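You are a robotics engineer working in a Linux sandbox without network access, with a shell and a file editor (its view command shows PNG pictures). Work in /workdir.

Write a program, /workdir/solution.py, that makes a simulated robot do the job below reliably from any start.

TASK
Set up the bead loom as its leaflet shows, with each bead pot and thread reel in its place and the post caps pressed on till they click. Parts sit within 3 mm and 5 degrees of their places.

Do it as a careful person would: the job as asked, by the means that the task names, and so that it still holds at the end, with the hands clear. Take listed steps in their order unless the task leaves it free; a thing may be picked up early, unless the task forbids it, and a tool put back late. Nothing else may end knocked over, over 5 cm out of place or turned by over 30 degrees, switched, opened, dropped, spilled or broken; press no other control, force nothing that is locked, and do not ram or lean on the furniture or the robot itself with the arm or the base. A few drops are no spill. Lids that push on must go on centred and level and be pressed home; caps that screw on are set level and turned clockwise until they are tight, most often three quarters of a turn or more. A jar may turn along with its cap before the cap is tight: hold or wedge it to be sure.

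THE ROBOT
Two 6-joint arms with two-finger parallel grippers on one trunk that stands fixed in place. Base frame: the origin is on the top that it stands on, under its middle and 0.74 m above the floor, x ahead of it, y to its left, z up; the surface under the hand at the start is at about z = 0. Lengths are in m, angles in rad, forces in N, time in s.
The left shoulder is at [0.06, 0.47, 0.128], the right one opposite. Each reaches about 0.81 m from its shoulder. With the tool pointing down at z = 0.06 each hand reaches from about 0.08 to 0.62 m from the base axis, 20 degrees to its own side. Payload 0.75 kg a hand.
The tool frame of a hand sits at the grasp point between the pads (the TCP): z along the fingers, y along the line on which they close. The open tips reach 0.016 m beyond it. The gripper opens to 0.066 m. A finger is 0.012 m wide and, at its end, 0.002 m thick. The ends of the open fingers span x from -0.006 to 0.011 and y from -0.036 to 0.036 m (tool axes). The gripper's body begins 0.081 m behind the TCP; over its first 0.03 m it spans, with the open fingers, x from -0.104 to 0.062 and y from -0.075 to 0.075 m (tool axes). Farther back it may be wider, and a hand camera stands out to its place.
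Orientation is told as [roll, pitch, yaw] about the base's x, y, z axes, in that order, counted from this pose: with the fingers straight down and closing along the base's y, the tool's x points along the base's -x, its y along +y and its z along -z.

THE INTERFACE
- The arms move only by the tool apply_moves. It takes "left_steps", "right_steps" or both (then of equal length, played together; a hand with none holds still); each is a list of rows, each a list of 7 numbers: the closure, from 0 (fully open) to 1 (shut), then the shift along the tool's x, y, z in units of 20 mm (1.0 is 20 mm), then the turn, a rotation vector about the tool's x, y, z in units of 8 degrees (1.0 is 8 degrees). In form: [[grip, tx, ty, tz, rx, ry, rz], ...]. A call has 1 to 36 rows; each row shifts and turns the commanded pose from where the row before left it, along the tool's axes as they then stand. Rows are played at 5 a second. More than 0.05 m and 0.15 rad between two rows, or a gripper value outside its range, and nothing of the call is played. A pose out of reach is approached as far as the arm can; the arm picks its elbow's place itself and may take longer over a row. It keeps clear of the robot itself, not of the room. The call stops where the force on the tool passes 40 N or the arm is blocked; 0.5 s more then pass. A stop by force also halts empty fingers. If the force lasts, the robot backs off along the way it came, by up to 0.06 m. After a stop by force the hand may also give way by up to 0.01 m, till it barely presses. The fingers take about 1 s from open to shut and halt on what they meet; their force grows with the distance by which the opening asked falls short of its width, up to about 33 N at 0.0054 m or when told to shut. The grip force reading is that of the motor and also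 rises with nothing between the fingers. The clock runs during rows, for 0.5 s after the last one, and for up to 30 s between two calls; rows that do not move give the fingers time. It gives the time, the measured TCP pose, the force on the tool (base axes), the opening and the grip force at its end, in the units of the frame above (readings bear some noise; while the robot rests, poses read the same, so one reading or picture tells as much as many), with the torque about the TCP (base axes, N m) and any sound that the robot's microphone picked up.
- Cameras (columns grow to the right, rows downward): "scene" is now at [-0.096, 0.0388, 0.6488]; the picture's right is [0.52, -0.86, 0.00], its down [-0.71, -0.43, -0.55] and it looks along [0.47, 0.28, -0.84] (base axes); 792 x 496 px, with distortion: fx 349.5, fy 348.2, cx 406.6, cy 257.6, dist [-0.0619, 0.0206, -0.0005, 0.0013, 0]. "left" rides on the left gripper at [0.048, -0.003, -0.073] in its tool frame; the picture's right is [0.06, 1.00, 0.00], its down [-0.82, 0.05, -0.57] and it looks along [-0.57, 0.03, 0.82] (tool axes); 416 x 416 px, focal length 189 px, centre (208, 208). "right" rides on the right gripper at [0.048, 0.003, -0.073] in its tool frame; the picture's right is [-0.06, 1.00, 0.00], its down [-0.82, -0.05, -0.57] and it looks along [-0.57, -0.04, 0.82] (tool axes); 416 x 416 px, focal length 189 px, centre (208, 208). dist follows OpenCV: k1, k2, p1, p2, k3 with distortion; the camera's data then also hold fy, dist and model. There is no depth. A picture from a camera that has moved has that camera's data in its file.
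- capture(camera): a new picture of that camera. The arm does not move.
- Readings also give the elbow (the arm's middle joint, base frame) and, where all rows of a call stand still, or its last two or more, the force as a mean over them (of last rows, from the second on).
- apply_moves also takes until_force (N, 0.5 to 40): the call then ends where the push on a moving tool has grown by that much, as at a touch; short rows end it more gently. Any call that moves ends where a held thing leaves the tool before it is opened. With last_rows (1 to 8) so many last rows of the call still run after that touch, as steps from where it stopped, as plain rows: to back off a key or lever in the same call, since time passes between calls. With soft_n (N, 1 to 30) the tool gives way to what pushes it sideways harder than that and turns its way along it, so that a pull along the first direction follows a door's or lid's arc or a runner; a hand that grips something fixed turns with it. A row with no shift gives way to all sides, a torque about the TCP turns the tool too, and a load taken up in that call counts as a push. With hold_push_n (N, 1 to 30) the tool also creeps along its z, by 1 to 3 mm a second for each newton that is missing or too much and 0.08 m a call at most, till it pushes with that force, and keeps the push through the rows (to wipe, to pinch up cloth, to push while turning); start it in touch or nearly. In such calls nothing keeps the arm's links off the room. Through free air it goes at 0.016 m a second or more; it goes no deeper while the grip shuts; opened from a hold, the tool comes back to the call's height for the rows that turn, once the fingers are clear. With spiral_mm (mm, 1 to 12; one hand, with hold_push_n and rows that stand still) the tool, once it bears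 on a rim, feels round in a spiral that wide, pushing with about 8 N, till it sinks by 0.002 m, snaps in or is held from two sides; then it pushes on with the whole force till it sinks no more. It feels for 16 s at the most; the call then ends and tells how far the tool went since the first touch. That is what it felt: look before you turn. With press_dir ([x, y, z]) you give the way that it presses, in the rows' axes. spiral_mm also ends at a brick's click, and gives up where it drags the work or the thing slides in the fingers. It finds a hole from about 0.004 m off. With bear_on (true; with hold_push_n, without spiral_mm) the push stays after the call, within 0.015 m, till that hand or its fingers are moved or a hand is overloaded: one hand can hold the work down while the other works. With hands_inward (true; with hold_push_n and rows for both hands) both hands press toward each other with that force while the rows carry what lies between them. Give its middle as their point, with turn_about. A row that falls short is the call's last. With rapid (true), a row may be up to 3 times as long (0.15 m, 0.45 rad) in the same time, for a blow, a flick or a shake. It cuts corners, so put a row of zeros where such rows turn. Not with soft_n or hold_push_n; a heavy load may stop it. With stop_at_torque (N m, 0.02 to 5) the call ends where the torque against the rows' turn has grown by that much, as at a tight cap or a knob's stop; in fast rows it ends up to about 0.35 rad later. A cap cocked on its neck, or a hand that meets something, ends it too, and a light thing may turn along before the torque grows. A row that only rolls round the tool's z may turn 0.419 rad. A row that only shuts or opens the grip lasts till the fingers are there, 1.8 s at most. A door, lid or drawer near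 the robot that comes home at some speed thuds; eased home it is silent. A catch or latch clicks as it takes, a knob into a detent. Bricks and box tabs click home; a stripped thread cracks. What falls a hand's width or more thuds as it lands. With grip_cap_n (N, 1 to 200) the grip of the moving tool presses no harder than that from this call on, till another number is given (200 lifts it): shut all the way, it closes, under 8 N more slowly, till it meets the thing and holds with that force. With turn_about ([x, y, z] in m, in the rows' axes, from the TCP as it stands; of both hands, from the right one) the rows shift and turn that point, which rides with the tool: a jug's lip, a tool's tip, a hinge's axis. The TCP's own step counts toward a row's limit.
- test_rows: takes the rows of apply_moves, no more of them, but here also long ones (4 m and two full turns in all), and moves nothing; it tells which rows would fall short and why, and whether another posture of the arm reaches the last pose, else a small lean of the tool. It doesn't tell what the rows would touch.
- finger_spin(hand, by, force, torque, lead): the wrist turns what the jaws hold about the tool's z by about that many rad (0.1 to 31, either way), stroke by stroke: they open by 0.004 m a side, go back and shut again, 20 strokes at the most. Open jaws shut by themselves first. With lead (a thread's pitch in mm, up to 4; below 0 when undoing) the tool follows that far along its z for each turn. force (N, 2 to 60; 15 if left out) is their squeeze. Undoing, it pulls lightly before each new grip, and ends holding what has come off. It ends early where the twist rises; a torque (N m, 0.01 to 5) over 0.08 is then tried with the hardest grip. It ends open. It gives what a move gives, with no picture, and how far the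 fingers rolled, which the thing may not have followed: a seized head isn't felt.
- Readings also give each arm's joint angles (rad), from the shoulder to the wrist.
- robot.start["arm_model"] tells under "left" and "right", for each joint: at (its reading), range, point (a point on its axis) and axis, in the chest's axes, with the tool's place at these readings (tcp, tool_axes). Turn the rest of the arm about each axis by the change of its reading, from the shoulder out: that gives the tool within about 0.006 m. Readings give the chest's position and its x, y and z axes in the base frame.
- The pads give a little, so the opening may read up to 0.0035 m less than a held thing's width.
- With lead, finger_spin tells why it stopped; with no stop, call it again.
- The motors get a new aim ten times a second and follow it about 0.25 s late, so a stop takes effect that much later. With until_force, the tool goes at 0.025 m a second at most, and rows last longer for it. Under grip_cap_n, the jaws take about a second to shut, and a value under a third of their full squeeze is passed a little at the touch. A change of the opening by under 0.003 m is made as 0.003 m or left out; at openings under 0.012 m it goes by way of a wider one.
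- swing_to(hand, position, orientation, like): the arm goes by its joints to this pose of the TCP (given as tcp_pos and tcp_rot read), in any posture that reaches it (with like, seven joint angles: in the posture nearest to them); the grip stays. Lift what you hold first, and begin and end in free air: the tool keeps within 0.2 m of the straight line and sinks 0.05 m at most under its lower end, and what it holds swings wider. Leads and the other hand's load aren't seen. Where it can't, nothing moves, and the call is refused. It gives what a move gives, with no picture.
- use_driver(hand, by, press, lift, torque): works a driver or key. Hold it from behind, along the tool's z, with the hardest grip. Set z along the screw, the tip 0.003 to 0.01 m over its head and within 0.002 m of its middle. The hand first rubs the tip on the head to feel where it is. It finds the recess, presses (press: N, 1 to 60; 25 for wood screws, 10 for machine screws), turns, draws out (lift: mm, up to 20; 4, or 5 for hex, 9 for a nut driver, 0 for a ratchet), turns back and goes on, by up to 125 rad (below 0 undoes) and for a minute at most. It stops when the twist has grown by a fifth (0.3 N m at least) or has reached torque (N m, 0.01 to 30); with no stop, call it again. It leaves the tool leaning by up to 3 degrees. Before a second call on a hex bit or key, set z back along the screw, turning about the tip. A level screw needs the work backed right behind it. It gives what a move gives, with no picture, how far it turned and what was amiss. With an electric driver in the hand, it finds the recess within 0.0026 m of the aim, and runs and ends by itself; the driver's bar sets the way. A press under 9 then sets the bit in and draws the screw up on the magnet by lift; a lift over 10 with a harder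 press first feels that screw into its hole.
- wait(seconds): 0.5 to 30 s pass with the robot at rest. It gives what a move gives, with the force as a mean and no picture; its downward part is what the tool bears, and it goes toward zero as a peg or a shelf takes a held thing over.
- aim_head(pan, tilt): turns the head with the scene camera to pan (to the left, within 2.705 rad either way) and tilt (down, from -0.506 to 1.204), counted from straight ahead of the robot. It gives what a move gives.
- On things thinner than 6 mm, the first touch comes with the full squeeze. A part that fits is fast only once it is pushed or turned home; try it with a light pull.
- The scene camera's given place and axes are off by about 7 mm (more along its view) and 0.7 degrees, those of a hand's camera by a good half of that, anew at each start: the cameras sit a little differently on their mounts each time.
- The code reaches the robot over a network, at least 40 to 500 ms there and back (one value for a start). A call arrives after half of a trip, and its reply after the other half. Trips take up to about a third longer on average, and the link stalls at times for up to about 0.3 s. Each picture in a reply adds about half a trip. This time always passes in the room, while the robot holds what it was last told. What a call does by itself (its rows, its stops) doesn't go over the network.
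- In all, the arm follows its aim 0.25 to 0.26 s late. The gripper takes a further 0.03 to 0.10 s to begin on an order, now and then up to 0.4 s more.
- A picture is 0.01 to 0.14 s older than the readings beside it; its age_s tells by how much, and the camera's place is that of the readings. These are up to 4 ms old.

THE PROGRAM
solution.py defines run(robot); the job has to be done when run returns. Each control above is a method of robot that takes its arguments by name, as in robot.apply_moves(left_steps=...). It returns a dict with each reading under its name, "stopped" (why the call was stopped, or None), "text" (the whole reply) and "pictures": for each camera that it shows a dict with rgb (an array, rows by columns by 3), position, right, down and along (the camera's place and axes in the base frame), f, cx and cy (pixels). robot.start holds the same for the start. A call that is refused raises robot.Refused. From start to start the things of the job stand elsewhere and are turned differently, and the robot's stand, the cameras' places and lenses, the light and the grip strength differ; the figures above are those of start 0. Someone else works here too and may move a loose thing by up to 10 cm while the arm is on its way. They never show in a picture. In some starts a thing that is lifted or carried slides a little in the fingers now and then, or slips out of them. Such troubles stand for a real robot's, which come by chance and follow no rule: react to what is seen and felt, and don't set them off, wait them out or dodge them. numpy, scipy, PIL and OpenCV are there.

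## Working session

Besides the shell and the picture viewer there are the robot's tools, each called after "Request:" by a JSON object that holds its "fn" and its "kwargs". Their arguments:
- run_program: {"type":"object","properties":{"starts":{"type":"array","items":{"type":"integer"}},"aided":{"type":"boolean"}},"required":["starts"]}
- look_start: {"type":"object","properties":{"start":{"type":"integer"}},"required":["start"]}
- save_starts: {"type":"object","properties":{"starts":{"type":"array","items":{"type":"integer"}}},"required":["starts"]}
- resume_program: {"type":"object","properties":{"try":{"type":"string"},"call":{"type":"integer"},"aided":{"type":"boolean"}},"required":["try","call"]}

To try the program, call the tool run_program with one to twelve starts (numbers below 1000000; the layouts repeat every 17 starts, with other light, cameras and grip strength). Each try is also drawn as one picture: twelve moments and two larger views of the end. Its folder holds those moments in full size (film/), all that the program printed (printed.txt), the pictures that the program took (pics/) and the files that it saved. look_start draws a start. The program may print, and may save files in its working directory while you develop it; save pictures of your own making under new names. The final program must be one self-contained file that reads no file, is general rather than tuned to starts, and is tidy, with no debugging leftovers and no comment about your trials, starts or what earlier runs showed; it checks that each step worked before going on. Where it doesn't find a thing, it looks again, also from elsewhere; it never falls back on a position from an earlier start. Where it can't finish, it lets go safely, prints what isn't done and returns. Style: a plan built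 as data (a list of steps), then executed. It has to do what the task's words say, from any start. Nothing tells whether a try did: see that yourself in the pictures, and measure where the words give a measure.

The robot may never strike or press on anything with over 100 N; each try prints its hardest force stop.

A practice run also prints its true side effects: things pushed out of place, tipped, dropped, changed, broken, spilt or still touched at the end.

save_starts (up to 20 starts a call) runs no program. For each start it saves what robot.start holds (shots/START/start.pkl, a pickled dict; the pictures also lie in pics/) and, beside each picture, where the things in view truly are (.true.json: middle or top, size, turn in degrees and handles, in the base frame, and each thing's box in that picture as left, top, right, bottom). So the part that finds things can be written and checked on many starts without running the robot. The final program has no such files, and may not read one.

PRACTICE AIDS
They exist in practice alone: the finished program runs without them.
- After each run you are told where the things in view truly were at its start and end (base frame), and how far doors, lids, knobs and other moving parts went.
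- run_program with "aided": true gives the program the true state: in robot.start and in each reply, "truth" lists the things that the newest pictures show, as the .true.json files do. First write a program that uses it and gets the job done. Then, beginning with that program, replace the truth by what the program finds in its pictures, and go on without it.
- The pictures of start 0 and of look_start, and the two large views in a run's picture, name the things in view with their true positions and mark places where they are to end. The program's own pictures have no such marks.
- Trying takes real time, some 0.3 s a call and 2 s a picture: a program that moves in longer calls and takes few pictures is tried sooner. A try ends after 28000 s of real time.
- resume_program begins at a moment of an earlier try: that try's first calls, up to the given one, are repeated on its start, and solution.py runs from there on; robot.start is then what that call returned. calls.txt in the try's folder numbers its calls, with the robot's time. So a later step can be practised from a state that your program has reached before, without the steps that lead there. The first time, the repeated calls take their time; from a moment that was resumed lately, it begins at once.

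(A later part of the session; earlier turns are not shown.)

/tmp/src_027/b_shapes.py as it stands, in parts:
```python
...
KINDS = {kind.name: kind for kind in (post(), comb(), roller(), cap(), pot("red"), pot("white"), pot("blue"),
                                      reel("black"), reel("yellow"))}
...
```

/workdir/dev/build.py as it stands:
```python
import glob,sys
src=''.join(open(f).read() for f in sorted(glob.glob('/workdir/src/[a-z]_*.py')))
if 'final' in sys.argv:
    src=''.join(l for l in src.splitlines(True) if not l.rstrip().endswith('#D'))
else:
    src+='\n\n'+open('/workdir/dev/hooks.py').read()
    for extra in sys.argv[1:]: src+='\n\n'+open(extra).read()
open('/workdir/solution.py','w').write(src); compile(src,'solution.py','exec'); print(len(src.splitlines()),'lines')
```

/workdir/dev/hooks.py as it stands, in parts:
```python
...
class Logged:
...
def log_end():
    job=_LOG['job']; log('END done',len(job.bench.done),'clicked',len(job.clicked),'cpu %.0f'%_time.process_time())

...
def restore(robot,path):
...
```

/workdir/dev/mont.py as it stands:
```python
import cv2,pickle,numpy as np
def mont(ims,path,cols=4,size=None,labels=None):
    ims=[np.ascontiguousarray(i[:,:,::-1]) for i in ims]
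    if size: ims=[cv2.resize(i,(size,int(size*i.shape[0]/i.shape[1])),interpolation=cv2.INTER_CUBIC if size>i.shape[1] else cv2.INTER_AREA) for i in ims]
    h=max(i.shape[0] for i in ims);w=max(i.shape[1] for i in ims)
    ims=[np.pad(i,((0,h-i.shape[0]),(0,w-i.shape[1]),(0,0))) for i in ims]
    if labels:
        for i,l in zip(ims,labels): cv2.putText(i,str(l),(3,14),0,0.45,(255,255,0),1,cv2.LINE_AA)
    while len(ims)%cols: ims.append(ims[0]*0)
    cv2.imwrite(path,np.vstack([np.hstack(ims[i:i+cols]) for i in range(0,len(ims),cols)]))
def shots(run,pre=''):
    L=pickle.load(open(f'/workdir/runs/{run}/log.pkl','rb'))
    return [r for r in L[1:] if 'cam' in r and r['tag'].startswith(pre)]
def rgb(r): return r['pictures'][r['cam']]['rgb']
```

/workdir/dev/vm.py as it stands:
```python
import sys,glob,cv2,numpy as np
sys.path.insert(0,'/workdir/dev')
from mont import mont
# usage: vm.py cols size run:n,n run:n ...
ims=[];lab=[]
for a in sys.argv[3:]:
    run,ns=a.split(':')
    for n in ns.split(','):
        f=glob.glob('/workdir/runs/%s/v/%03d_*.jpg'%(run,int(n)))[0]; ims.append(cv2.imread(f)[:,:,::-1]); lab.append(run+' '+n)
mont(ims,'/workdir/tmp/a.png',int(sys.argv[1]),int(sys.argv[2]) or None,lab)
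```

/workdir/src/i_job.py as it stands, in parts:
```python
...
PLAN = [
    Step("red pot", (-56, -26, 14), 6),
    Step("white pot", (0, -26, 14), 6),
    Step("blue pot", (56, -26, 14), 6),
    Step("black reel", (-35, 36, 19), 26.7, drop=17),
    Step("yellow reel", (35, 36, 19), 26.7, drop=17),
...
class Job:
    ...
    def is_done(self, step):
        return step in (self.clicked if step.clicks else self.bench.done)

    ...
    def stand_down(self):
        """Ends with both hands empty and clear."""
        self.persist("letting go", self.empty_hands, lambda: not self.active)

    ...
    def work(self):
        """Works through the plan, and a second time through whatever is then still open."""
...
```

```bash
cd /workdir; cat > dev/x_resume.py <<'EOF'
def run(robot):
    robot=Logged(robot); job=restore(robot,'/workdir/runs/027_start79/cp/0192.pkl')
    job.bench.upset={KINDS['comb']:np.array([0.06,0.28,0.1])}
    job.plan=PLAN[:7]
    job.work(); job.stand_down()
    print([str(s) for s in job.plan if not job.is_done(s)]); log_end()
EOF
python3 dev/build.py dev/x_resume.py; grep -v creep runs/027_start78/log.txt | grep -B8 -A8 SETBACK | cut -c1-220
```

```text
2558 lines
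 659 c369 spiral [0.9 -0.2 -4.4 | -0.8 -0.5 0.3] roller [0.268, -0.031, 0.061] yaw -90 z [0.047, 0.075] [-0.3, 1.3, 2.4] [[0.0, -0.0001, -0.0058]]
 663 c371 let go roller [0.268, -0.031, 0.061] yaw -90 z [0.047, 0.075]
 663 c372 091_loom seen True [np.float64(0.76)] loom err [1.4 -0.0 0.0] 0.7
 663 c372 092_check roller at 145, 0 mm support 0.67 off [-0.1 -0.1 0.2 | -0.1 -0.3 0.3] roller err [2.0 -0.1 -0.1] 1.0
 663 c372 == cap at -145, -46 mm   final left from [455.3 56.6 8.0] width 34 place [0.0 0.0 2.5] tilt 0>0 lean 12 roll 0.00 cost 0.5 0.6 0.0 cpu 37
 673 c375 093_spot merit 0.72 support 0.77 moved [1.5 1.4 1.3 | -0.0 0.0 -0.2] cap err [1.8 2.0 1.3] 0.9
 676 c378 094_spot merit 0.89 support 0.94 moved [0.0 0.1 1.3 | -0.0 0.0 0.2] cap err [1.8 2.1 2.6] 1.1
 684 c382 gripped width 0.0 off [-0.1 -1.4 -0.8 | -0.4 -0.2 -0.2]
 684 c382 SETBACK the fingers have not closed on the cap as they should
 693 c386 095_survey missing [] leaflets 2 merits cap:0.88 cap:0.84 cap:0.84 cap:0.83 cpu 38
 693 c386     loom err [1.6 -0.0 0.0] 0.7; cap err [-84.5 279.9 0.0] -64.0; cap err [2.4 -118.5 0.0] 61.9; cap err [1.8 2.0 0.0] -0.9
 693 c386 == cap at -145, -46 mm   final left from [446.8 108.0 8.0] width 34 place [0.0 0.0 2.5] tilt 0>0 lean 0 roll 0.00 cost 0.1 0.3 0.0 cpu 38
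 699 c388 096_spot merit 0.83 support 0.91 moved [-0.3 -0.5 1.0 | 0.0 -0.0 0.7] cap err [1.5 1.5 1.0] -0.2
 702 c391 097_spot merit 0.83 support 0.89 moved [0.0 0.7 1.0 | 0.0 -0.0 0.2] cap err [1.5 2.2 1.9] 0.0
 709 c395 gripped width 33.2 off [-0.3 0.0 -1.1 | 0.1 0.1 0.1]
 711 c396 -- put final cost 0.3
 716 c398 held first 0.79 best 0.79 change [-0.3 0.0 -0.4 | -0.0 -0.0 0.0]
```

Request:
{"fn": "resume_program", "kwargs": {"try": "027_start79", "call": 192, "aided": true}}

```text
start 79: the program ran to its end; ended at 609 s after 95 calls; force stops 0; side effects: none; picture: runs/028_start79/film.png
truly, at the start (base frame, m): loom base middle [0.278, 0.084, 0.024], turned -86.0 degrees; slotted post middle [0.249, 0.463, 0.032], turned 111.0 degrees; slotted post middle [0.38, 0.335, 0.032], turned 120.0 degrees; slotted post middle [0.457, 0.305, 0.032], turned 52.0 degrees; slotted post middle [0.282, 0.391, 0.032], turned -152.0 degrees; warp roller middle [0.387, 0.221, 0.012], turned 0.0 degrees; warp comb middle [0.058, 0.28, 0.03], turned -130.0 degrees; warp roller middle [0.385, -0.015, 0.012], turned 0.0 degrees; warp comb middle [0.407, 0.394, 0.03], turned 83.0 degrees; red bead pot middle [0.16, -0.019, 0.014], turned -73.0 degrees; white bead pot middle [0.46, -0.102, 0.014], turned -30.0 degrees; blue bead pot middle [0.155, -0.215, 0.014], turned 73.0 degrees; black thread reel middle [0.451, 0.075, 0.019], turned 0.0 degrees; yellow thread reel middle [0.397, 0.109, 0.019], turned 168.0 degrees; post cap middle [0.343, -0.175, 0.008], turned 145.0 degrees; post cap middle [0.11, -0.124, 0.008], turned 11.0 degrees
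truly, at the end (base frame, m): loom base middle [0.273, 0.078, 0.024], turned -86.0 degrees; slotted post middle [0.249, 0.463, 0.032], turned 111.0 degrees; slotted post middle [0.38, 0.335, 0.032], turned 120.0 degrees; slotted post middle [0.457, 0.305, 0.032], turned 52.0 degrees; slotted post middle [0.282, 0.391, 0.032], turned -152.0 degrees; warp roller middle [0.387, 0.221, 0.012], turned 0.0 degrees; warp comb middle [0.279, -0.024, 0.049], turned -86.0 degrees; warp roller middle [0.385, -0.015, 0.012], turned 0.0 degrees; warp comb middle [0.266, 0.18, 0.049], turned 94.0 degrees; red bead pot middle [0.244, 0.133, 0.033], turned -142.0 degrees; white bead pot middle [0.247, 0.077, 0.033], turned 17.0 degrees; blue bead pot middle [0.251, 0.021, 0.033], turned 95.0 degrees; black thread reel middle [0.307, 0.115, 0.038], turned -14.0 degrees; yellow thread reel middle [0.311, 0.046, 0.038], turned 154.0 degrees; post cap middle [0.343, -0.175, 0.008], turned 145.0 degrees; post cap middle [0.11, -0.124, 0.008], turned 11.0 degrees
[]
```

```bash
cd /workdir; python3 dev/build.py; cp -r src /tmp/src_029
```

```text
2550 lines
```

Request:
{"fn": "run_program", "kwargs": {"starts": [100,101,102,103,104,105,106,107], "aided": false}}

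```text
start 100: the program ran to its end; ended at 1038 s after 614 calls; force stops 0; side effects: none; picture: runs/029_start100/film.png
truly, at the start (base frame, m): loom base middle [0.27, 0.13, 0.024], turned -90.0 degrees; slotted post middle [0.47, 0.376, 0.032], turned -115.0 degrees; slotted post middle [0.07, 0.318, 0.032], turned 47.0 degrees; slotted post middle [0.134, 0.185, 0.032], turned 67.0 degrees; slotted post middle [0.127, 0.302, 0.032], turned 50.0 degrees; warp roller middle [0.448, 0.176, 0.012], turned -7.0 degrees; warp comb middle [0.368, 0.459, 0.03], turned 117.0 degrees; warp roller middle [0.367, -0.02, 0.012], turned 2.0 degrees; warp comb middle [0.248, 0.527, 0.03], turned -35.0 degrees; red bead pot middle [0.361, -0.157, 0.014], turned -81.0 degrees; white bead pot middle [0.471, -0.199, 0.014], turned -155.0 degrees; blue bead pot middle [0.43, -0.117, 0.014], turned 162.0 degrees; black thread reel middle [0.132, 0.008, 0.019], turned 56.0 degrees; yellow thread reel middle [0.425, 0.296, 0.019], turned 95.0 degrees; post cap middle [0.462, -0.033, 0.008], turned -97.0 degrees; post cap middle [0.239, -0.213, 0.008], turned -36.0 degrees
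truly, at the end (base frame, m): loom base middle [0.269, 0.131, 0.024], turned -91.0 degrees; slotted post middle [0.227, 0.277, 0.051], turned 89.0 degrees; slotted post middle [0.312, -0.015, 0.051], turned -92.0 degrees; slotted post middle [0.319, 0.275, 0.051], turned -91.0 degrees; slotted post middle [0.22, -0.013, 0.051], turned 89.0 degrees; warp roller middle [0.274, 0.276, 0.061], turned 89.0 degrees; warp comb middle [0.272, 0.233, 0.049], turned 89.0 degrees; warp roller middle [0.266, -0.014, 0.061], turned -91.0 degrees; warp comb middle [0.267, 0.029, 0.049], turned -91.0 degrees; red bead pot middle [0.245, 0.188, 0.033], turned 41.0 degrees; white bead pot middle [0.244, 0.132, 0.033], turned -12.0 degrees; blue bead pot middle [0.243, 0.076, 0.033], turned -145.0 degrees; black thread reel middle [0.306, 0.166, 0.038], turned 163.0 degrees; yellow thread reel middle [0.305, 0.096, 0.038], turned 58.0 degrees; post cap middle [0.319, 0.275, 0.083], turned -91.0 degrees; post cap middle [0.312, -0.015, 0.083], turned 88.0 degrees
The loom is set up.

start 101: the program ran to its end; ended at 931 s after 581 calls; force stops 0; side effects: none; picture: runs/029_start101/film.png
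truly, at the start (base frame, m): loom base middle [0.272, 0.103, 0.024], turned -87.0 degrees; slotted post middle [0.148, 0.198, 0.032], turned 98.0 degrees; slotted post middle [0.096, 0.306, 0.032], turned -8.0 degrees; slotted post middle [0.424, 0.181, 0.032], turned 123.0 degrees; slotted post middle [0.385, 0.398, 0.032], turned -83.0 degrees; warp roller middle [0.376, 0.225, 0.012], turned 0.0 degrees; warp comb middle [0.339, 0.347, 0.03], turned -87.0 degrees; warp roller middle [0.385, 0.035, 0.012], turned 0.0 degrees; warp comb middle [0.219, 0.381, 0.03], turned -71.0 degrees; red bead pot middle [0.434, 0.066, 0.014], turned 173.0 degrees; white bead pot middle [0.266, -0.148, 0.014], turned -108.0 degrees; blue bead pot middle [0.153, -0.076, 0.014], turned 58.0 degrees; black thread reel middle [0.323, -0.167, 0.019], turned -171.0 degrees; yellow thread reel middle [0.408, -0.125, 0.019], turned 5.0 degrees; post cap middle [0.545, -0.108, 0.008], turned -127.0 degrees; post cap middle [0.083, -0.103, 0.008], turned 86.0 degrees
truly, at the end (base frame, m): loom base middle [0.272, 0.105, 0.024], turned -87.0 degrees; slotted post middle [0.234, -0.042, 0.051], turned 93.0 degrees; slotted post middle [0.325, -0.037, 0.051], turned 93.0 degrees; slotted post middle [0.218, 0.247, 0.051], turned 93.0 degrees; slotted post middle [0.31, 0.252, 0.051], turned -87.0 degrees; warp roller middle [0.264, 0.249, 0.061], turned 93.0 degrees; warp comb middle [0.266, 0.206, 0.049], turned -87.0 degrees; warp roller middle [0.28, -0.04, 0.061], turned 93.0 degrees; warp comb middle [0.277, 0.003, 0.049], turned -87.0 degrees; red bead pot middle [0.243, 0.159, 0.033], turned 123.0 degrees; white bead pot middle [0.246, 0.103, 0.033], turned -177.0 degrees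; blue bead pot middle [0.249, 0.047, 0.033], turned 25.0 degrees; black thread reel middle [0.306, 0.141, 0.038], turned -114.0 degrees; yellow thread reel middle [0.309, 0.071, 0.038], turned 44.0 degrees; post cap middle [0.218, 0.247, 0.083], turned 93.0 degrees; post cap middle [0.31, 0.252, 0.083], turned -87.0 degrees
The loom is set up.

start 102: the program ran to its end; ended at 887 s after 550 calls; force stops 0; side effects: none; picture: runs/029_start102/film.png
truly, at the start (base frame, m): loom base middle [0.169, 0.245, 0.024], turned 0.0 degrees; slotted post middle [0.383, 0.522, 0.032], turned -20.0 degrees; slotted post middle [0.257, 0.52, 0.032], turned 60.0 degrees; slotted post middle [0.294, 0.09, 0.032], turned 66.0 degrees; slotted post middle [0.208, 0.453, 0.032], turned -132.0 degrees; warp roller middle [0.126, 0.092, 0.012], turned -93.0 degrees; warp comb middle [0.308, 0.365, 0.03], turned -73.0 degrees; warp roller middle [0.401, 0.106, 0.012], turned -157.0 degrees; warp comb middle [0.317, 0.493, 0.03], turned -167.0 degrees; red bead pot middle [0.436, -0.01, 0.014], turned -68.0 degrees; white bead pot middle [0.398, 0.241, 0.014], turned -177.0 degrees; blue bead pot middle [0.111, -0.014, 0.014], turned 67.0 degrees; black thread reel middle [0.304, -0.164, 0.019], turned 146.0 degrees; yellow thread reel middle [0.526, 0.388, 0.019], turned -54.0 degrees; post cap middle [0.312, 0.016, 0.008], turned 2.0 degrees; post cap middle [0.196, -0.027, 0.008], turned -73.0 degrees
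truly, at the end (base frame, m): loom base middle [0.23, 0.288, 0.024], turned 29.0 degrees; slotted post middle [0.126, 0.176, 0.051], turned 30.0 degrees; slotted post middle [0.379, 0.319, 0.051], turned 30.0 degrees; slotted post middle [0.081, 0.256, 0.051], turned 29.0 degrees; slotted post middle [0.334, 0.399, 0.051], turned -150.0 degrees; warp roller middle [0.357, 0.359, 0.061], turned -150.0 degrees; warp comb middle [0.319, 0.338, 0.049], turned -151.0 degrees; warp roller middle [0.103, 0.217, 0.061], turned -150.0 degrees; warp comb middle [0.141, 0.238, 0.049], turned -151.0 degrees; red bead pot middle [0.193, 0.238, 0.033], turned -165.0 degrees; white bead pot middle [0.243, 0.265, 0.033], turned -148.0 degrees; blue bead pot middle [0.291, 0.292, 0.033], turned 43.0 degrees; black thread reel middle [0.182, 0.302, 0.038], turned 103.0 degrees; yellow thread reel middle [0.243, 0.336, 0.038], turned 173.0 degrees; post cap middle [0.126, 0.176, 0.083], turned -150.0 degrees; post cap middle [0.379, 0.319, 0.083], turned -150.0 degrees
The loom is set up.

start 103: the program ran to its end; ended at 918 s after 536 calls; force stops 0; side effects: none; picture: runs/029_start103/film.png
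truly, at the start (base frame, m): loom base middle [0.283, 0.154, 0.024], turned -87.0 degrees; slotted post middle [0.095, 0.113, 0.032], turned -53.0 degrees; slotted post middle [0.446, 0.441, 0.032], turned -76.0 degrees; slotted post middle [0.162, 0.311, 0.032], turned 126.0 degrees; slotted post middle [0.106, 0.187, 0.032], turned 67.0 degrees; warp roller middle [0.213, 0.423, 0.012], turned 147.0 degrees; warp comb middle [0.047, 0.309, 0.03], turned 22.0 degrees; warp roller middle [0.428, 0.198, 0.012], turned -14.0 degrees; warp comb middle [0.355, 0.448, 0.03], turned 102.0 degrees; red bead pot middle [0.09, 0.028, 0.014], turned 88.0 degrees; white bead pot middle [0.202, -0.079, 0.014], turned -126.0 degrees; blue bead pot middle [0.252, -0.197, 0.014], turned -71.0 degrees; black thread reel middle [0.499, -0.15, 0.019], turned 144.0 degrees; yellow thread reel middle [0.332, -0.071, 0.019], turned -176.0 degrees; post cap middle [0.405, -0.053, 0.008], turned 24.0 degrees; post cap middle [0.418, -0.11, 0.008], turned 80.0 degrees
truly, at the end (base frame, m): loom base middle [0.283, 0.159, 0.024], turned -88.0 degrees; slotted post middle [0.335, 0.016, 0.051], turned 92.0 degrees; slotted post middle [0.232, 0.302, 0.051], turned -88.0 degrees; slotted post middle [0.243, 0.012, 0.051], turned -88.0 degrees; slotted post middle [0.324, 0.305, 0.051], turned 92.0 degrees; warp roller middle [0.29, 0.014, 0.061], turned 92.0 degrees; warp comb middle [0.287, 0.057, 0.049], turned 92.0 degrees; warp roller middle [0.278, 0.304, 0.061], turned 93.0 degrees; warp comb middle [0.279, 0.261, 0.049], turned 92.0 degrees; red bead pot middle [0.255, 0.213, 0.033], turned 126.0 degrees; white bead pot middle [0.256, 0.158, 0.033], turned 130.0 degrees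; blue bead pot middle [0.259, 0.103, 0.033], turned 166.0 degrees; black thread reel middle [0.318, 0.195, 0.038], turned 165.0 degrees; yellow thread reel middle [0.32, 0.125, 0.038], turned -156.0 degrees; post cap middle [0.243, 0.013, 0.084], turned 92.0 degrees; post cap middle [0.324, 0.305, 0.083], turned -88.0 degrees
The loom is set up.

start 104: the program ran to its end; ended at 1028 s after 531 calls; force stops 0; side effects: none; picture: runs/029_start104/film.png
truly, at the start (base frame, m): loom base middle [0.264, 0.112, 0.024], turned -83.0 degrees; slotted post middle [0.276, 0.323, 0.032], turned -76.0 degrees; slotted post middle [0.13, 0.213, 0.032], turned -144.0 degrees; slotted post middle [0.439, 0.26, 0.032], turned -41.0 degrees; slotted post middle [0.092, 0.037, 0.032], turned -18.0 degrees; warp roller middle [0.391, 0.21, 0.012], turned -3.0 degrees; warp comb middle [0.439, 0.332, 0.03], turned -100.0 degrees; warp roller middle [0.382, -0.033, 0.012], turned 2.0 degrees; warp comb middle [0.042, 0.311, 0.03], turned -174.0 degrees; red bead pot middle [0.297, -0.107, 0.014], turned 33.0 degrees; white bead pot middle [0.439, -0.067, 0.014], turned 97.0 degrees; blue bead pot middle [0.109, -0.184, 0.014], turned -4.0 degrees; black thread reel middle [0.412, -0.147, 0.019], turned 46.0 degrees; yellow thread reel middle [0.443, 0.05, 0.019], turned 78.0 degrees; post cap middle [0.187, -0.155, 0.008], turned -175.0 degrees; post cap middle [0.203, -0.208, 0.008], turned 68.0 degrees
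truly, at the end (base frame, m): loom base middle [0.264, 0.114, 0.024], turned -83.0 degrees; slotted post middle [0.291, 0.263, 0.051], turned -83.0 degrees; slotted post middle [0.2, 0.251, 0.051], turned 97.0 degrees; slotted post middle [0.237, -0.036, 0.051], turned -83.0 degrees; slotted post middle [0.329, -0.024, 0.051], turned -83.0 degrees; warp roller middle [0.246, 0.257, 0.061], turned 97.0 degrees; warp comb middle [0.251, 0.215, 0.049], turned -83.0 degrees; warp roller middle [0.284, -0.03, 0.061], turned -82.0 degrees; warp comb middle [0.277, 0.012, 0.049], turned -83.0 degrees; red bead pot middle [0.231, 0.166, 0.033], turned -122.0 degrees; white bead pot middle [0.239, 0.111, 0.033], turned 159.0 degrees; blue bead pot middle [0.246, 0.055, 0.033], turned -51.0 degrees; black thread reel middle [0.295, 0.153, 0.038], turned -125.0 degrees; yellow thread reel middle [0.304, 0.084, 0.038], turned 68.0 degrees; post cap middle [0.2, 0.251, 0.083], turned 97.0 degrees; post cap middle [0.291, 0.263, 0.083], turned 97.0 degrees
The loom is set up.

start 105: the program ran to its end; ended at 1046 s after 554 calls; force stops 1, the hardest at 40 N; side effects: none; picture: runs/029_start105/film.png
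truly, at the start (base frame, m): loom base middle [0.263, 0.211, 0.024], turned -92.0 degrees; slotted post middle [0.282, 0.492, 0.032], turned 41.0 degrees; slotted post middle [0.37, 0.466, 0.032], turned 2.0 degrees; slotted post middle [0.493, 0.501, 0.032], turned 103.0 degrees; slotted post middle [0.113, 0.201, 0.032], turned 131.0 degrees; warp roller middle [0.387, 0.269, 0.012], turned -3.0 degrees; warp comb middle [0.104, 0.297, 0.03], turned 159.0 degrees; warp roller middle [0.374, 0.077, 0.012], turned -6.0 degrees; warp comb middle [0.441, 0.32, 0.03], turned 11.0 degrees; red bead pot middle [0.211, -0.041, 0.014], turned 34.0 degrees; white bead pot middle [0.375, -0.062, 0.014], turned -3.0 degrees; blue bead pot middle [0.432, -0.076, 0.014], turned 87.0 degrees; black thread reel middle [0.43, 0.131, 0.019], turned -133.0 degrees; yellow thread reel middle [0.374, 0.395, 0.019], turned -70.0 degrees; post cap middle [0.44, 0.061, 0.008], turned 15.0 degrees; post cap middle [0.13, -0.055, 0.008], turned -84.0 degrees
truly, at the end (base frame, m): loom base middle [0.263, 0.214, 0.024], turned -92.0 degrees; slotted post middle [0.313, 0.357, 0.051], turned -91.0 degrees; slotted post middle [0.221, 0.36, 0.051], turned -91.0 degrees; slotted post middle [0.213, 0.07, 0.051], turned -93.0 degrees; slotted post middle [0.305, 0.067, 0.051], turned -92.0 degrees; warp roller middle [0.268, 0.359, 0.061], turned 89.0 degrees; warp comb middle [0.26, 0.112, 0.049], turned -91.0 degrees; warp roller middle [0.259, 0.069, 0.061], turned -92.0 degrees; warp comb middle [0.266, 0.316, 0.049], turned 88.0 degrees; red bead pot middle [0.239, 0.27, 0.033], turned -42.0 degrees; white bead pot middle [0.237, 0.214, 0.033], turned -4.0 degrees; blue bead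 pot middle [0.236, 0.158, 0.033], turned 68.0 degrees; black thread reel middle [0.3, 0.248, 0.038], turned -117.0 degrees; yellow thread reel middle [0.298, 0.177, 0.038], turned -89.0 degrees; post cap middle [0.221, 0.36, 0.083], turned 89.0 degrees; post cap middle [0.313, 0.357, 0.083], turned -91.0 degrees
The loom is set up.

start 106: the program ran to its end; ended at 1135 s after 564 calls; force stops 0; side effects: none; picture: runs/029_start106/film.png
truly, at the start (base frame, m): loom base middle [0.258, 0.096, 0.024], turned -87.0 degrees; slotted post middle [0.456, 0.058, 0.032], turned -163.0 degrees; slotted post middle [0.081, 0.136, 0.032], turned -5.0 degrees; slotted post middle [0.413, 0.162, 0.032], turned -74.0 degrees; slotted post middle [0.149, 0.292, 0.032], turned -169.0 degrees; warp roller middle [0.431, 0.398, 0.012], turned -6.0 degrees; warp comb middle [0.05, 0.263, 0.03], turned 4.0 degrees; warp roller middle [0.553, -0.226, 0.012], turned 163.0 degrees; warp comb middle [0.322, 0.371, 0.03], turned 163.0 degrees; red bead pot middle [0.207, -0.241, 0.014], turned -91.0 degrees; white bead pot middle [0.288, -0.148, 0.014], turned 93.0 degrees; blue bead pot middle [0.385, 0.037, 0.014], turned -90.0 degrees; black thread reel middle [0.435, -0.047, 0.019], turned -3.0 degrees; yellow thread reel middle [0.441, 0.213, 0.019], turned 31.0 degrees; post cap middle [0.436, -0.132, 0.008], turned 87.0 degrees; post cap middle [0.107, -0.248, 0.008], turned -48.0 degrees
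truly, at the end (base frame, m): loom base middle [0.255, 0.105, 0.024], turned -86.0 degrees; slotted post middle [0.29, 0.253, 0.051], turned -86.0 degrees; slotted post middle [0.22, -0.042, 0.051], turned 94.0 degrees; slotted post middle [0.199, 0.247, 0.051], turned -85.0 degrees; slotted post middle [0.311, -0.036, 0.051], turned 94.0 degrees; warp roller middle [0.244, 0.25, 0.061], turned 94.0 degrees; warp comb middle [0.262, 0.003, 0.049], turned 94.0 degrees; warp roller middle [0.266, -0.039, 0.061], turned 94.0 degrees; warp comb middle [0.247, 0.207, 0.049], turned -86.0 degrees; red bead pot middle [0.225, 0.159, 0.033], turned 112.0 degrees; white bead pot middle [0.229, 0.103, 0.033], turned -47.0 degrees; blue bead pot middle [0.233, 0.047, 0.033], turned 24.0 degrees; black thread reel middle [0.288, 0.143, 0.038], turned -1.0 degrees; yellow thread reel middle [0.293, 0.073, 0.038], turned 36.0 degrees; post cap middle [0.199, 0.247, 0.083], turned 95.0 degrees; post cap middle [0.22, -0.042, 0.083], turned -86.0 degrees
The loom is set up.

start 107: the program ran to its end; ended at 1143 s after 559 calls; force stops 0; side effects: none; picture: runs/029_start107/film.png
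truly, at the start (base frame, m): loom base middle [0.27, 0.082, 0.024], turned -83.0 degrees; slotted post middle [0.377, 0.348, 0.032], turned -46.0 degrees; slotted post middle [0.455, 0.211, 0.032], turned -105.0 degrees; slotted post middle [0.45, 0.35, 0.032], turned 2.0 degrees; slotted post middle [0.311, 0.348, 0.032], turned 122.0 degrees; warp roller middle [0.385, 0.175, 0.012], turned 0.0 degrees; warp comb middle [0.186, 0.414, 0.03], turned 163.0 degrees; warp roller middle [0.385, -0.015, 0.012], turned 0.0 degrees; warp comb middle [0.071, 0.211, 0.03], turned 105.0 degrees; red bead pot middle [0.053, -0.081, 0.014], turned 150.0 degrees; white bead pot middle [0.366, -0.154, 0.014], turned -68.0 degrees; blue bead pot middle [0.436, 0.008, 0.014], turned -103.0 degrees; black thread reel middle [0.449, 0.127, 0.019], turned -74.0 degrees; yellow thread reel middle [0.344, 0.433, 0.019], turned -115.0 degrees; post cap middle [0.189, -0.186, 0.008], turned -24.0 degrees; post cap middle [0.401, -0.231, 0.008], turned 42.0 degrees
truly, at the end (base frame, m): loom base middle [0.266, 0.084, 0.024], turned -81.0 degrees; slotted post middle [0.289, 0.234, 0.051], turned -81.0 degrees; slotted post middle [0.243, -0.066, 0.051], turned -81.0 degrees; slotted post middle [0.198, 0.22, 0.051], turned -81.0 degrees; slotted post middle [0.334, -0.052, 0.051], turned 99.0 degrees; warp roller middle [0.244, 0.227, 0.061], turned 99.0 degrees; warp comb middle [0.281, -0.017, 0.049], turned -81.0 degrees; warp roller middle [0.288, -0.059, 0.061], turned 99.0 degrees; warp comb middle [0.25, 0.185, 0.049], turned 99.0 degrees; red bead pot middle [0.232, 0.135, 0.033], turned 85.0 degrees; white bead pot middle [0.24, 0.079, 0.033], turned -41.0 degrees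; blue bead pot middle [0.249, 0.024, 0.033], turned -35.0 degrees; black thread reel middle [0.296, 0.124, 0.038], turned -75.0 degrees; yellow thread reel middle [0.307, 0.054, 0.038], turned -178.0 degrees; post cap middle [0.243, -0.066, 0.083], turned -81.0 degrees; post cap middle [0.289, 0.234, 0.083], turned 99.0 degrees
The loom is set up.
```

```bash
cd /workdir; ls runs/029_start105 runs/029_start105/film | head -50; for s in 100 101 102 103 104 105 106 107; do echo "--- $s"; grep -E "SETBACK|CRASH|!!|fallen|DRAG|ASKEW" runs/029_start$s/log.txt | cut -c1-200; done
```

```text
runs/029_start105:
calls.pkl
calls.txt
cp
film
film.png
log.txt
pics
printed.txt
solution.py
v

runs/029_start105/film:
00_0s.png
01_26s.png
02_66s.png
03_115s.png
04_186s.png
05_271s.png
06_414s.png
07_510s.png
08_634s.png
09_744s.png
10_917s.png
11_1046s.png
--- 100
  60 c27 SETBACK the red pot is not where it was
  80 c37 SETBACK the red pot is not where it was
 410 c232 !! apply_moves stopped in row 6 (left hand): it sank and bears again, or is held from two sides; the commanded pose is now th {}
 835 c483 !! apply_moves  {'heard': 'snap'}
 926 c538 !! apply_moves  {'heard': 'snap'}
 972 c570 !! apply_moves  {'heard': 'snap'}
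1018 c602 !! apply_moves  {'heard': 'snap'}
--- 101
 480 c321 !! apply_moves stopped in row 6 (left hand): it sank and bears again, or is held from two sides; the commanded pose is now th {}
 686 c428 !! apply_moves  {'heard': 'snap'}
 790 c483 !! apply_moves  {'heard': 'snap'}
 843 c523 !! apply_moves  {'heard': 'snap'}
 911 c569 !! apply_moves  {'heard': 'snap'}
--- 102
 121 c77 SETBACK the blue pot is not where it was
 284 c176 == comb at -102, 0 mm DRAG left [316.5 193.1 25.1] [70.0 121.2 0.0]
 654 c412 !! apply_moves  {'heard': 'snap'}
 708 c445 !! apply_moves  {'heard': 'snap'}
 716 c451 == cap at 145, -46 mm  ASKEW RELAY to [415.0 75.0 16.8] right from [195.9 -30.6 11.0] width 30 place [2.5 0.0 2.5] tilt 180>90 lean 42 roll 0.00 cost 2.6 2.1 18.3 cpu 48
 785 c486 !! apply_moves  {'heard': 'snap'}
 871 c539 !! apply_moves  {'heard': 'snap'}
--- 103
 184 c95 !! apply_moves stopped in row 6 (right hand): it sank and bears again, or is held from two sides; the commanded pose is now t {}
 473 c286 !! apply_moves stopped in row 6 (left hand): it sank and bears again, or is held from two sides; the commanded pose is now th {}
 549 c332 !! apply_moves stopped in row 6 (left hand): it sank and bears again, or is held from two sides; the commanded pose is now th {}
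 693 c414 !! apply_moves  {'heard': 'snap'}
 793 c467 !! apply_moves  {'heard': 'snap'}
 834 c492 !! apply_moves  {'heard': 'snap'}
 899 c525 !! apply_moves  {'heard': 'snap'}
--- 104
 149 c68 !! apply_moves stopped in row 6 (right hand): it sank and bears again, or is held from two sides; the commanded pose is now t {}
 616 c330 !! apply_moves stopped in row 6 (right hand): it sank and bears again, or is held from two sides; the commanded pose is now t {}
 822 c432 !! apply_moves  {'heard': 'snap'}
 895 c465 !! apply_moves  {'heard': 'snap'}
 958 c497 !! apply_moves  {'heard': 'snap'}
 999 c521 !! apply_moves  {'heard': 'snap'}
--- 105
 250 c133 !! apply_moves stopped in row 6 (right hand): it sank and bears again, or is held from two sides; the commanded pose is now t {}
 408 c231 SETBACK no comb is in sight
 430 c243 072_fallen merit 0.35 support 0.58 evidence 11 tilt 90 at [78.4 281.1 10.7] 
 471 c251 076_fallen merit 0.70 support 0.95 evidence 193 tilt 0 at [104.2 297.0 30.2] 
 483 c253 077_fallen merit 0.52 support 0.79 evidence 107 tilt 1 at [105.5 296.2 28.6] 
 874 c455 !! apply_moves stopped in row 7 (left hand): the force on the tool passed its limit at 40 N (the readings are from after the  {'heard': 'snap'}
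 926 c486 !! apply_moves  {'heard': 'snap'}
 966 c511 !! apply_moves  {'heard': 'snap'}
1028 c543 !! apply_moves  {'heard': 'snap'}
--- 106
 555 c264 !! apply_moves stopped in row 6 (left hand): it sank and bears again, or is held from two sides; the commanded pose is now th {}
 840 c414 !! apply_moves  {'heard': 'snap'}
 949 c467 !! apply_moves  {'heard': 'snap'}
1010 c501 !! apply_moves  {'heard': 'snap'}
1106 c552 !! apply_moves  {'heard': 'snap'}
--- 107
 109 c43 !! apply_moves stopped in row 6 (right hand): it sank and bears again, or is held from two sides; the commanded pose is now t {}
 634 c319 !! apply_moves stopped in row 6 (left hand): it sank and bears again, or is held from two sides; the commanded pose is now th {}
 859 c425 !! apply_moves  {'heard': 'snap'}
 987 c480 !! apply_moves  {'heard': 'snap'}
1048 c514 !! apply_moves  {'heard': 'snap'}
1117 c547 !! apply_moves  {'heard': 'snap'}
```

View /workdir/runs/029_start105/film.png

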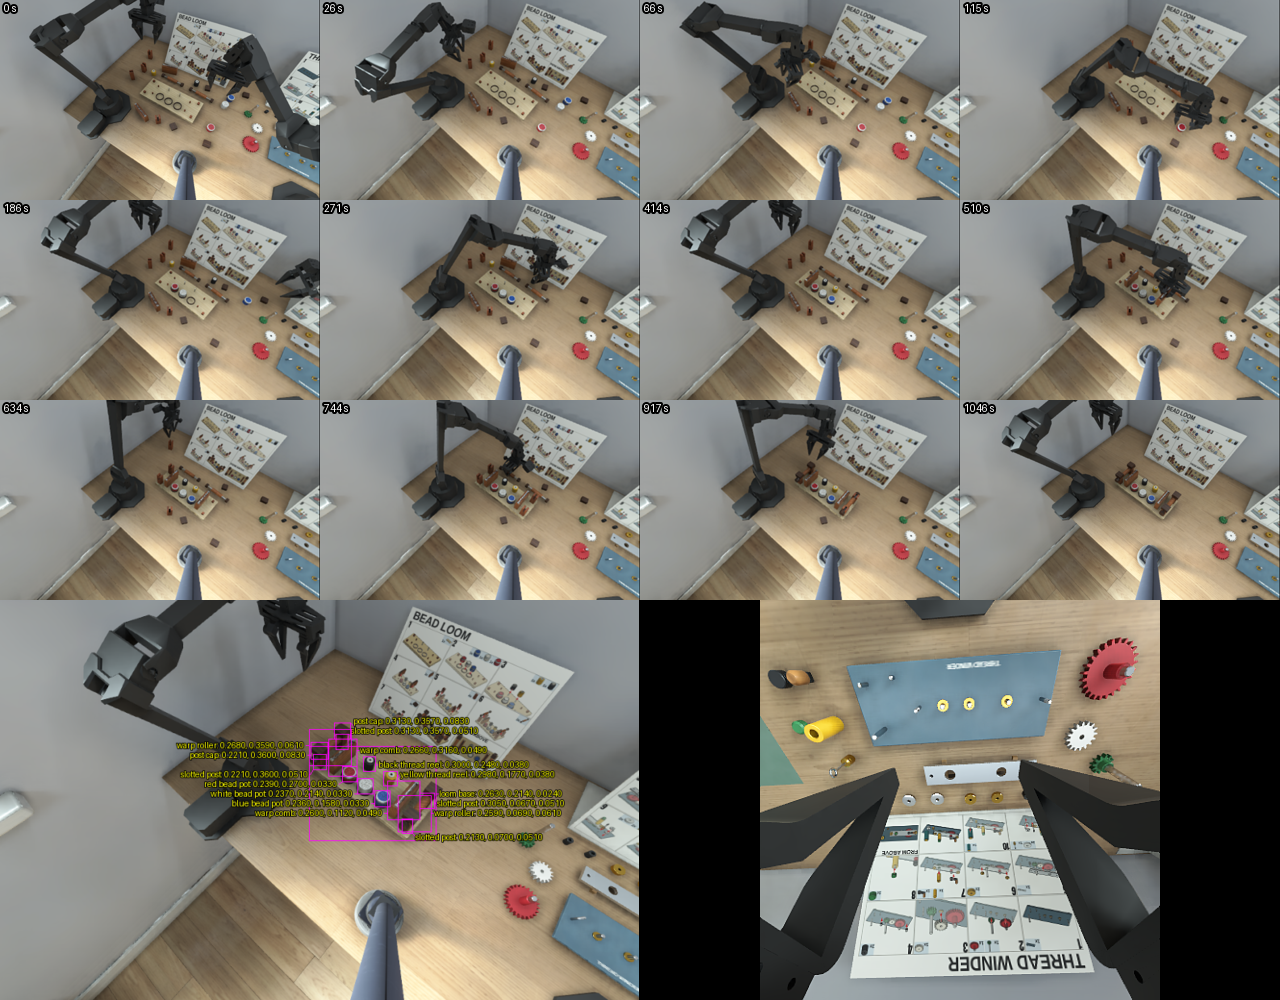

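```bash
cd /workdir; grep -v creep runs/029_start100/log.txt | sed -n 1,40p | cut -c1-200; echo; grep -v creep runs/029_start102/log.txt | grep -B6 -A8 -E "SETBACK|ASKEW" | cut -c1-200
```

```text
   5 c6 wall 0.646
   5 c6 001_survey missing [] leaflets 2 merits comb:0.66 comb:0.65 reel:0.63 reel:0.60 cpu 4
  14 c8 002_loom seen True [np.float64(0.97)] 
  18 c10 003_loom seen True [np.float64(0.83)] 
  25 c12 004_loom seen True [np.float64(0.97)] 
  33 c15 005_loom seen True [np.float64(0.63), np.float64(0.6), np.float64(0.53)] 
  36 c17 006_loom seen True [np.float64(0.65), np.float64(0.61), np.float64(0.42)] 
  42 c19 007_loom seen True [np.float64(0.85)] 
  48 c22 wall 0.644
  48 c22 008_survey missing [] leaflets 2 merits comb:0.67 comb:0.65 reel:0.64 reel:0.59 cpu 8
  48 c22 == red pot at -56, -26 mm   final right from [357.8 -160.6 14.0] width 36 place [0.0 0.0 4.0] tilt 0>0 lean -36 roll 0.00 cost 1.6 3.2 0.0 cpu 9
  57 c24 009_spot merit 0.53 support 0.61 moved [-6.1 6.9 -0.4 | 0.0 0.0 0.0] 
  60 c27 010_spot merit 0.25 support 0.35 moved [-1.6 1.4 -6.5 | 0.0 180.0 -0.0] 
  60 c27 SETBACK the red pot is not where it was
  68 c30 wall 0.644
  68 c30 011_survey missing ['cap'] leaflets 2 merits comb:0.65 reel:0.63 reel:0.59 pot:0.72 cpu 12
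  72 c32 012_survey missing [] leaflets 2 merits reel:0.63 reel:0.59 pot:0.72 cap:0.90 cpu 13
  72 c32 == red pot at -56, -26 mm   final right from [357.7 -160.5 14.0] width 36 place [0.0 0.0 4.0] tilt 0>0 lean -36 roll 0.00 cost 1.7 3.1 0.0 cpu 14
  77 c34 013_spot merit 0.63 support 0.69 moved [-6.3 -4.0 -0.6 | 0.0 -0.0 0.0] 
  80 c37 014_spot merit 0.33 support 0.42 moved [0.4 -2.9 -6.8 | 0.0 180.0 0.0] 
  80 c37 SETBACK the red pot is not where it was
  88 c41 wall 0.646
  88 c41 015_survey missing [] leaflets 2 merits reel:0.62 reel:0.62 post:0.60 pot:0.74 cpu 17
  88 c41 == red pot at -56, -26 mm   final right from [361.2 -158.6 14.0] width 36 place [0.0 0.0 4.0] tilt 0>0 lean -36 roll 0.00 cost 2.3 3.1 0.0 cpu 18
  97 c43 016_spot merit 0.63 support 0.68 moved [-9.7 -0.6 -0.8 | -0.0 -0.0 -0.0] 
 100 c46 017_spot merit 0.42 support 0.46 moved [2.2 0.9 -0.9 | -0.0 0.0 0.0] 
 108 c51 gripped width 34.3 off [0.7 -0.5 -0.8 | -0.3 0.0 0.2]
 110 c52 -- put final cost 3.0
 114 c54 held first 0.33 best 0.61 change [0.3 -0.0 3.8 | 0.0 2.8 -0.0]
 114 c54 018_loom seen True [np.float64(0.8)] ; 
 119 c58 held first 0.67 best 0.68 change [-0.3 -0.0 0.6 | 0.1 0.3 -0.0]
 119 c58 019_loom seen True [np.float64(0.81)] ; 
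 121 c60 at entry [0.1 0.7 8.3 | 0.2 0.1 0.1] 
 123 c61 entered [1.0 2.9 8.3 | 1.3 -0.1 -0.4]  [0.3, 3.2, 9.0]
 140 c62 spiral [0.1 1.8 6.2 | 1.5 -0.2 0.5]  [-4.9, -13.0, 8.0] [[-0.0005, -0.0013, -0.0018]]
 141 c64 held first 0.51 best 0.62 change [-0.3 -0.0 -1.8 | -0.0 -1.1 0.0]
 141 c64 020_loom seen True [np.float64(0.82)] ; 
 141 c65 held first 0.64 best 0.64 change [0.1 0.0 0.1 | -0.0 -0.0 0.0]
 141 c65 021_loom seen True [np.float64(0.79)] ; 
 147 c70 held first 0.61 best 0.63 change [-0.3 0.0 0.5 | -0.0 -0.3 0.0]

 114 c71 let go 
 114 c72 020_loom seen True [np.float64(0.81)] 
 114 c72 021_check white pot at 0, -26 mm support 0.77 off [0.3 0.0 -0.0 | 0.0 0.1 -0.0] 
 114 c72 == blue pot at 56, -26 mm   final left from [111.7 -16.3 14.0] width 36 place [0.0 0.0 4.0] tilt 0>0 lean 24 roll 0.00 cost 1.8 1.6 0.0 cpu 11
 118 c74 022_spot merit 0.65 support 0.70 moved [-1.1 0.5 0.6 | -0.0 0.0 0.0] 
 121 c77 023_spot merit 0.00 support 0.00 moved [-0.7 2.5 0.1 | 0.0 -180.0 0.0] 
 121 c77 SETBACK the blue pot is not where it was
 129 c81 024_survey missing [] leaflets 2 merits pot:0.74 comb:0.73 comb:0.73 reel:0.68 cpu 14
 129 c81 == blue pot at 56, -26 mm   final left from [168.4 -87.8 14.0] width 36 place [0.0 0.0 4.0] tilt 0>0 lean 24 roll 0.00 cost 1.4 1.6 0.0 cpu 15
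 137 c83 025_spot merit 0.66 support 0.70 moved [-1.8 1.2 1.0 | -0.0 0.0 0.0] 
 140 c86 026_spot merit 0.57 support 0.59 moved [-0.5 -0.3 0.3 | -0.0 0.0 0.0] 
 148 c91 gripped width 34.3 off [-0.2 -1.7 0.1 | -0.4 0.1 0.2]
 150 c92 -- put final cost 1.3
 154 c94 held first 0.47 best 0.65 change [2.5 -0.1 -4.0 | -0.0 -0.3 -0.0]
 154 c94 027_loom seen True [np.float64(0.84)] ; 
--
 695 c438 let go 
 701 c441 105_loom seen True [np.float64(0.79)] 
 708 c445 !! apply_moves  {'heard': 'snap'}
 708 c445 pressed 16 [-0.2 -0.6 1.3 | -0.4 0.1 0.1] [1.6, 5.2, 18.4] ['snap'] 
 710 c447 == cap at 145, -46 mm   final left from [196.7 -30.5 8.0] width 34 place [0.0 0.0 2.5] tilt 0>0 lean 12 roll 0.00 cost 0.9 0.5 0.0 cpu 44
 714 c450 106_spot merit 0.63 support 0.69 moved [-0.8 -0.0 3.0 | -172.0 -53.2 -0.0] 
 716 c451 == cap at 145, -46 mm  ASKEW RELAY to [415.0 75.0 16.8] right from [195.9 -30.6 11.0] width 30 place [2.5 0.0 2.5] tilt 180>90 lean 42 roll 0.00 cost 2.6 2.1 18.3 cpu 48
 729 c454 107_spot merit 0.90 support 0.99 moved [4.4 -1.9 -0.7 | 172.7 50.7 0.0] 
 730 c455 == cap at 145, -46 mm   final left from [200.3 -32.4 10.3] width 34 place [0.0 0.0 2.5] tilt 0>0 lean 12 roll 0.00 cost 0.8 0.5 0.0 cpu 49
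 739 c458 108_spot merit 0.80 support 0.89 moved [-4.7 1.6 1.9 | 0.0 0.0 0.5] 
 743 c461 109_spot merit 0.64 support 0.71 moved [-0.5 -0.0 0.5 | 0.0 0.0 -0.2] 
 749 c465 gripped width 33.2 off [-0.2 0.6 -1.4 | -0.3 -0.1 -0.3]
 751 c466 -- put final cost 0.5
 756 c468 held first 0.79 best 0.86 change [-0.8 -0.0 1.4 | 0.0 0.3 -0.0]
 756 c468 110_loom seen True [np.float64(0.71)] ; 
```

```bash
cd /workdir; grep -v creep runs/029_start105/log.txt | sed -n 1,22p | cut -c1-200;  grep -v creep runs/029_start105/log.txt | grep -B14 -A18 -E "SETBACK" | cut -c1-200; grep -B8 -A5 "passed its limit" runs/029_start105/log.txt | cut -c1-220
```

```text
   8 c6 wall 0.690
   8 c6 001_survey missing ['comb'] leaflets 2 merits post:0.76 reel:0.69 reel:0.65 comb:0.65 cpu 4
  13 c8 002_survey missing ['comb'] leaflets 2 merits post:0.76 reel:0.69 reel:0.65 comb:0.65 cpu 5
  17 c10 003_survey missing ['comb'] leaflets 2 merits post:0.76 reel:0.69 reel:0.65 comb:0.65 cpu 6
  21 c12 004_loom seen True [np.float64(0.96)] 
  25 c14 005_loom seen True [np.float64(0.88)] 
  31 c16 006_loom seen True [np.float64(0.98)] 
  38 c19 007_loom seen True [np.float64(0.87)] 
  41 c21 008_loom seen True [np.float64(0.78)] 
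  45 c23 009_loom seen True [np.float64(0.75)] 
  52 c27 wall 0.698
  52 c27 010_survey missing ['comb'] leaflets 2 merits post:0.72 reel:0.67 comb:0.64 reel:0.61 cpu 10
  57 c29 011_survey missing ['comb'] leaflets 2 merits post:0.72 reel:0.67 comb:0.64 reel:0.61 cpu 11
  60 c31 012_survey missing ['comb'] leaflets 2 merits post:0.72 reel:0.67 comb:0.64 reel:0.61 cpu 12
  66 c35 013_survey missing ['comb'] leaflets 2 merits post:0.72 reel:0.67 comb:0.64 reel:0.61 cpu 14
  70 c37 014_survey missing ['comb'] leaflets 2 merits post:0.72 reel:0.67 comb:0.64 reel:0.61 cpu 15
  78 c40 015_survey missing ['comb'] leaflets 2 merits post:0.72 reel:0.67 comb:0.64 reel:0.61 cpu 16
  83 c42 016_survey missing ['comb'] leaflets 2 merits post:0.72 reel:0.67 comb:0.64 reel:0.61 cpu 17
  89 c45 017_survey missing ['comb'] leaflets 2 merits post:0.72 reel:0.67 comb:0.64 reel:0.61 cpu 17
  93 c47 018_survey missing ['comb'] leaflets 2 merits post:0.72 reel:0.67 comb:0.64 reel:0.61 cpu 18
  98 c49 019_survey missing ['comb'] leaflets 2 merits post:0.72 reel:0.67 comb:0.64 reel:0.61 cpu 19
 101 c51 020_survey missing ['comb'] leaflets 2 merits post:0.72 reel:0.67 comb:0.64 reel:0.61 cpu 19
 361 c205 at entry [0.2 0.2 13.1 | -0.0 0.2 -0.1] 
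 362 c206 entered [0.1 -0.0 6.2 | -0.0 0.2 -0.1]  [1.2, -0.6, 3.1]
 363 c207 entered [-0.1 0.3 -0.0 | -0.0 0.2 -0.2]  [0.7, -0.1, 14.4]
 367 c209 let go 
 367 c210 058_loom seen True [np.float64(0.79)] 
 367 c210 059_check comb at -102, 0 mm support 0.80 off [-0.3 0.1 0.4 | -0.0 0.5 -0.1] 
 372 c214 060_survey missing ['comb'] leaflets 2 merits post:0.83 roller:0.80 post:0.78 post:0.72 cpu 35
 375 c216 061_survey missing ['comb'] leaflets 2 merits post:0.83 roller:0.80 post:0.78 post:0.72 cpu 35
 381 c219 062_survey missing ['comb'] leaflets 2 merits post:0.83 roller:0.80 post:0.78 post:0.72 cpu 36
 384 c221 063_survey missing ['comb'] leaflets 2 merits post:0.83 roller:0.80 post:0.78 post:0.72 cpu 37
 392 c224 064_survey missing ['comb'] leaflets 2 merits post:0.83 roller:0.80 post:0.78 post:0.72 cpu 38
 397 c226 065_survey missing ['comb'] leaflets 2 merits post:0.83 roller:0.80 post:0.78 post:0.72 cpu 39
 400 c228 066_survey missing ['comb'] leaflets 2 merits post:0.83 roller:0.80 post:0.78 post:0.72 cpu 39
 408 c231 067_survey missing ['comb'] leaflets 2 merits post:0.83 roller:0.80 post:0.78 post:0.72 cpu 40
 408 c231 SETBACK no comb is in sight
 415 c235 068_survey missing ['comb'] leaflets 2 merits post:0.82 roller:0.79 post:0.73 post:0.70 cpu 43
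 419 c237 069_survey missing ['comb'] leaflets 2 merits post:0.82 roller:0.79 post:0.73 post:0.70 cpu 44
 423 c239 070_survey missing ['comb'] leaflets 2 merits post:0.82 roller:0.79 post:0.73 post:0.70 cpu 45
 430 c243 071_survey missing ['comb'] leaflets 2 merits post:0.82 roller:0.79 post:0.73 post:0.70 cpu 47
 430 c243 072_fallen merit 0.35 support 0.58 evidence 11 tilt 90 at [78.4 281.1 10.7] 
 443 c245 073_survey missing ['comb'] leaflets 2 merits post:0.82 roller:0.79 post:0.73 post:0.70 cpu 55
 457 c248 074_survey missing ['comb'] leaflets 2 merits post:0.82 roller:0.79 post:0.73 post:0.70 cpu 61
 471 c251 075_survey missing ['comb'] leaflets 2 merits post:0.82 roller:0.79 post:0.73 post:0.70 cpu 67
 471 c251 076_fallen merit 0.70 support 0.95 evidence 193 tilt 0 at [104.2 297.0 30.2] 
 483 c253 077_fallen merit 0.52 support 0.79 evidence 107 tilt 1 at [105.5 296.2 28.6] 
 483 c253 == comb at 102, 0 mm   final left from [105.5 296.2 28.6] width 22 place [0.0 0.0 7.0] tilt 1>0 lean 0 roll -0.22 cost 4.7 0.1 0.0 cpu 73
 488 c255 078_spot merit 0.65 support 0.88 moved [-1.1 0.0 -1.1 | 0.0 0.0 0.1] 
 491 c258 079_spot merit 0.51 support 0.77 moved [0.0 0.4 2.1 | 0.8 0.9 0.1] 
 500 c263 gripped width 21.3 off [0.5 -0.4 -1.0 | -0.1 -0.1 -0.3]
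 502 c264 -- put final cost 0.1
 507 c266 held first 0.63 best 0.67 change [1.5 -0.4 -2.1 | -0.3 0.3 -0.1]
 507 c266 080_loom seen True [np.float64(0.84)] ; 
 512 c270 held first 0.79 best 0.79 change [0.2 0.0 -0.0 | -0.1 0.5 0.0]
 856 c445   creep [0.3 -0.2 -0.7 | -0.0 0.0 0.2] bias [0.7 -0.2 -0.1 | -0.1 -0.0 0.1]
 857 c446   creep [-0.1 -0.4 0.4 | -0.1 -0.0 0.2] bias [0.5 -0.0 0.5 | -0.1 -0.0 -0.1]
 857 c446 at corner [0.7 0.7 0. ] [5.2 -6.1 11.1 | 14.4 13.7 0.2] 
 862 c447 hooked [-0.2 0.7 0.7 | -0.4 -0.4 -0.4]  [-3.6, 3.7, 11.2]
 865 c449 let go 
 867 c451 124_loom seen True [np.float64(0.81)] 
 871 c453   creep [-0.6 -0.1 0.5 | 0.1 -0.1 -0.1] bias [0.0 0.0 0.0 | 0.0 0.0 0.0]
 873 c454   creep [-0.6 0.4 -0.1 | 0.1 -0.2 -0.2] bias [0.5 0.1 -0.4 | -0.1 0.1 0.1]
 874 c455 !! apply_moves stopped in row 7 (left hand): the force on the tool passed its limit at 40 N (the readings are from after the  {'heard': 'snap'}
 874 c455 pressed 16 [2.3 -0.6 0.7 | -0.4 -1.1 -0.2] [-3.0, 0.7, 2.6] ['snap'] 
 877 c457 == cap at -145, 46 mm   final left from [129.7 -55.7 8.0] width 34 place [0.0 0.0 2.5] tilt 0>0 lean 24 roll 0.00 cost 1.7 0.8 0.0 cpu 90
 883 c460 125_spot merit 0.89 support 0.97 moved [2.0 -0.9 0.5 | 0.0 -0.0 0.1] 
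 887 c463 126_spot merit 0.67 support 0.75 moved [0.1 0.6 -0.3 | 0.0 -0.0 0.1] 
 889 c464   creep [3.3 1.5 0.7 | 0.1 -0.3 0.4] bias [0.0 0.0 0.0 | 0.0 0.0 0.0]
```

```bash
cd /workdir; python3 dev/vm.py 4 400 029_start100:9,10,13,14,16,17 029_start102:106,107,108,109,22,23
```

```text
(no output)
```

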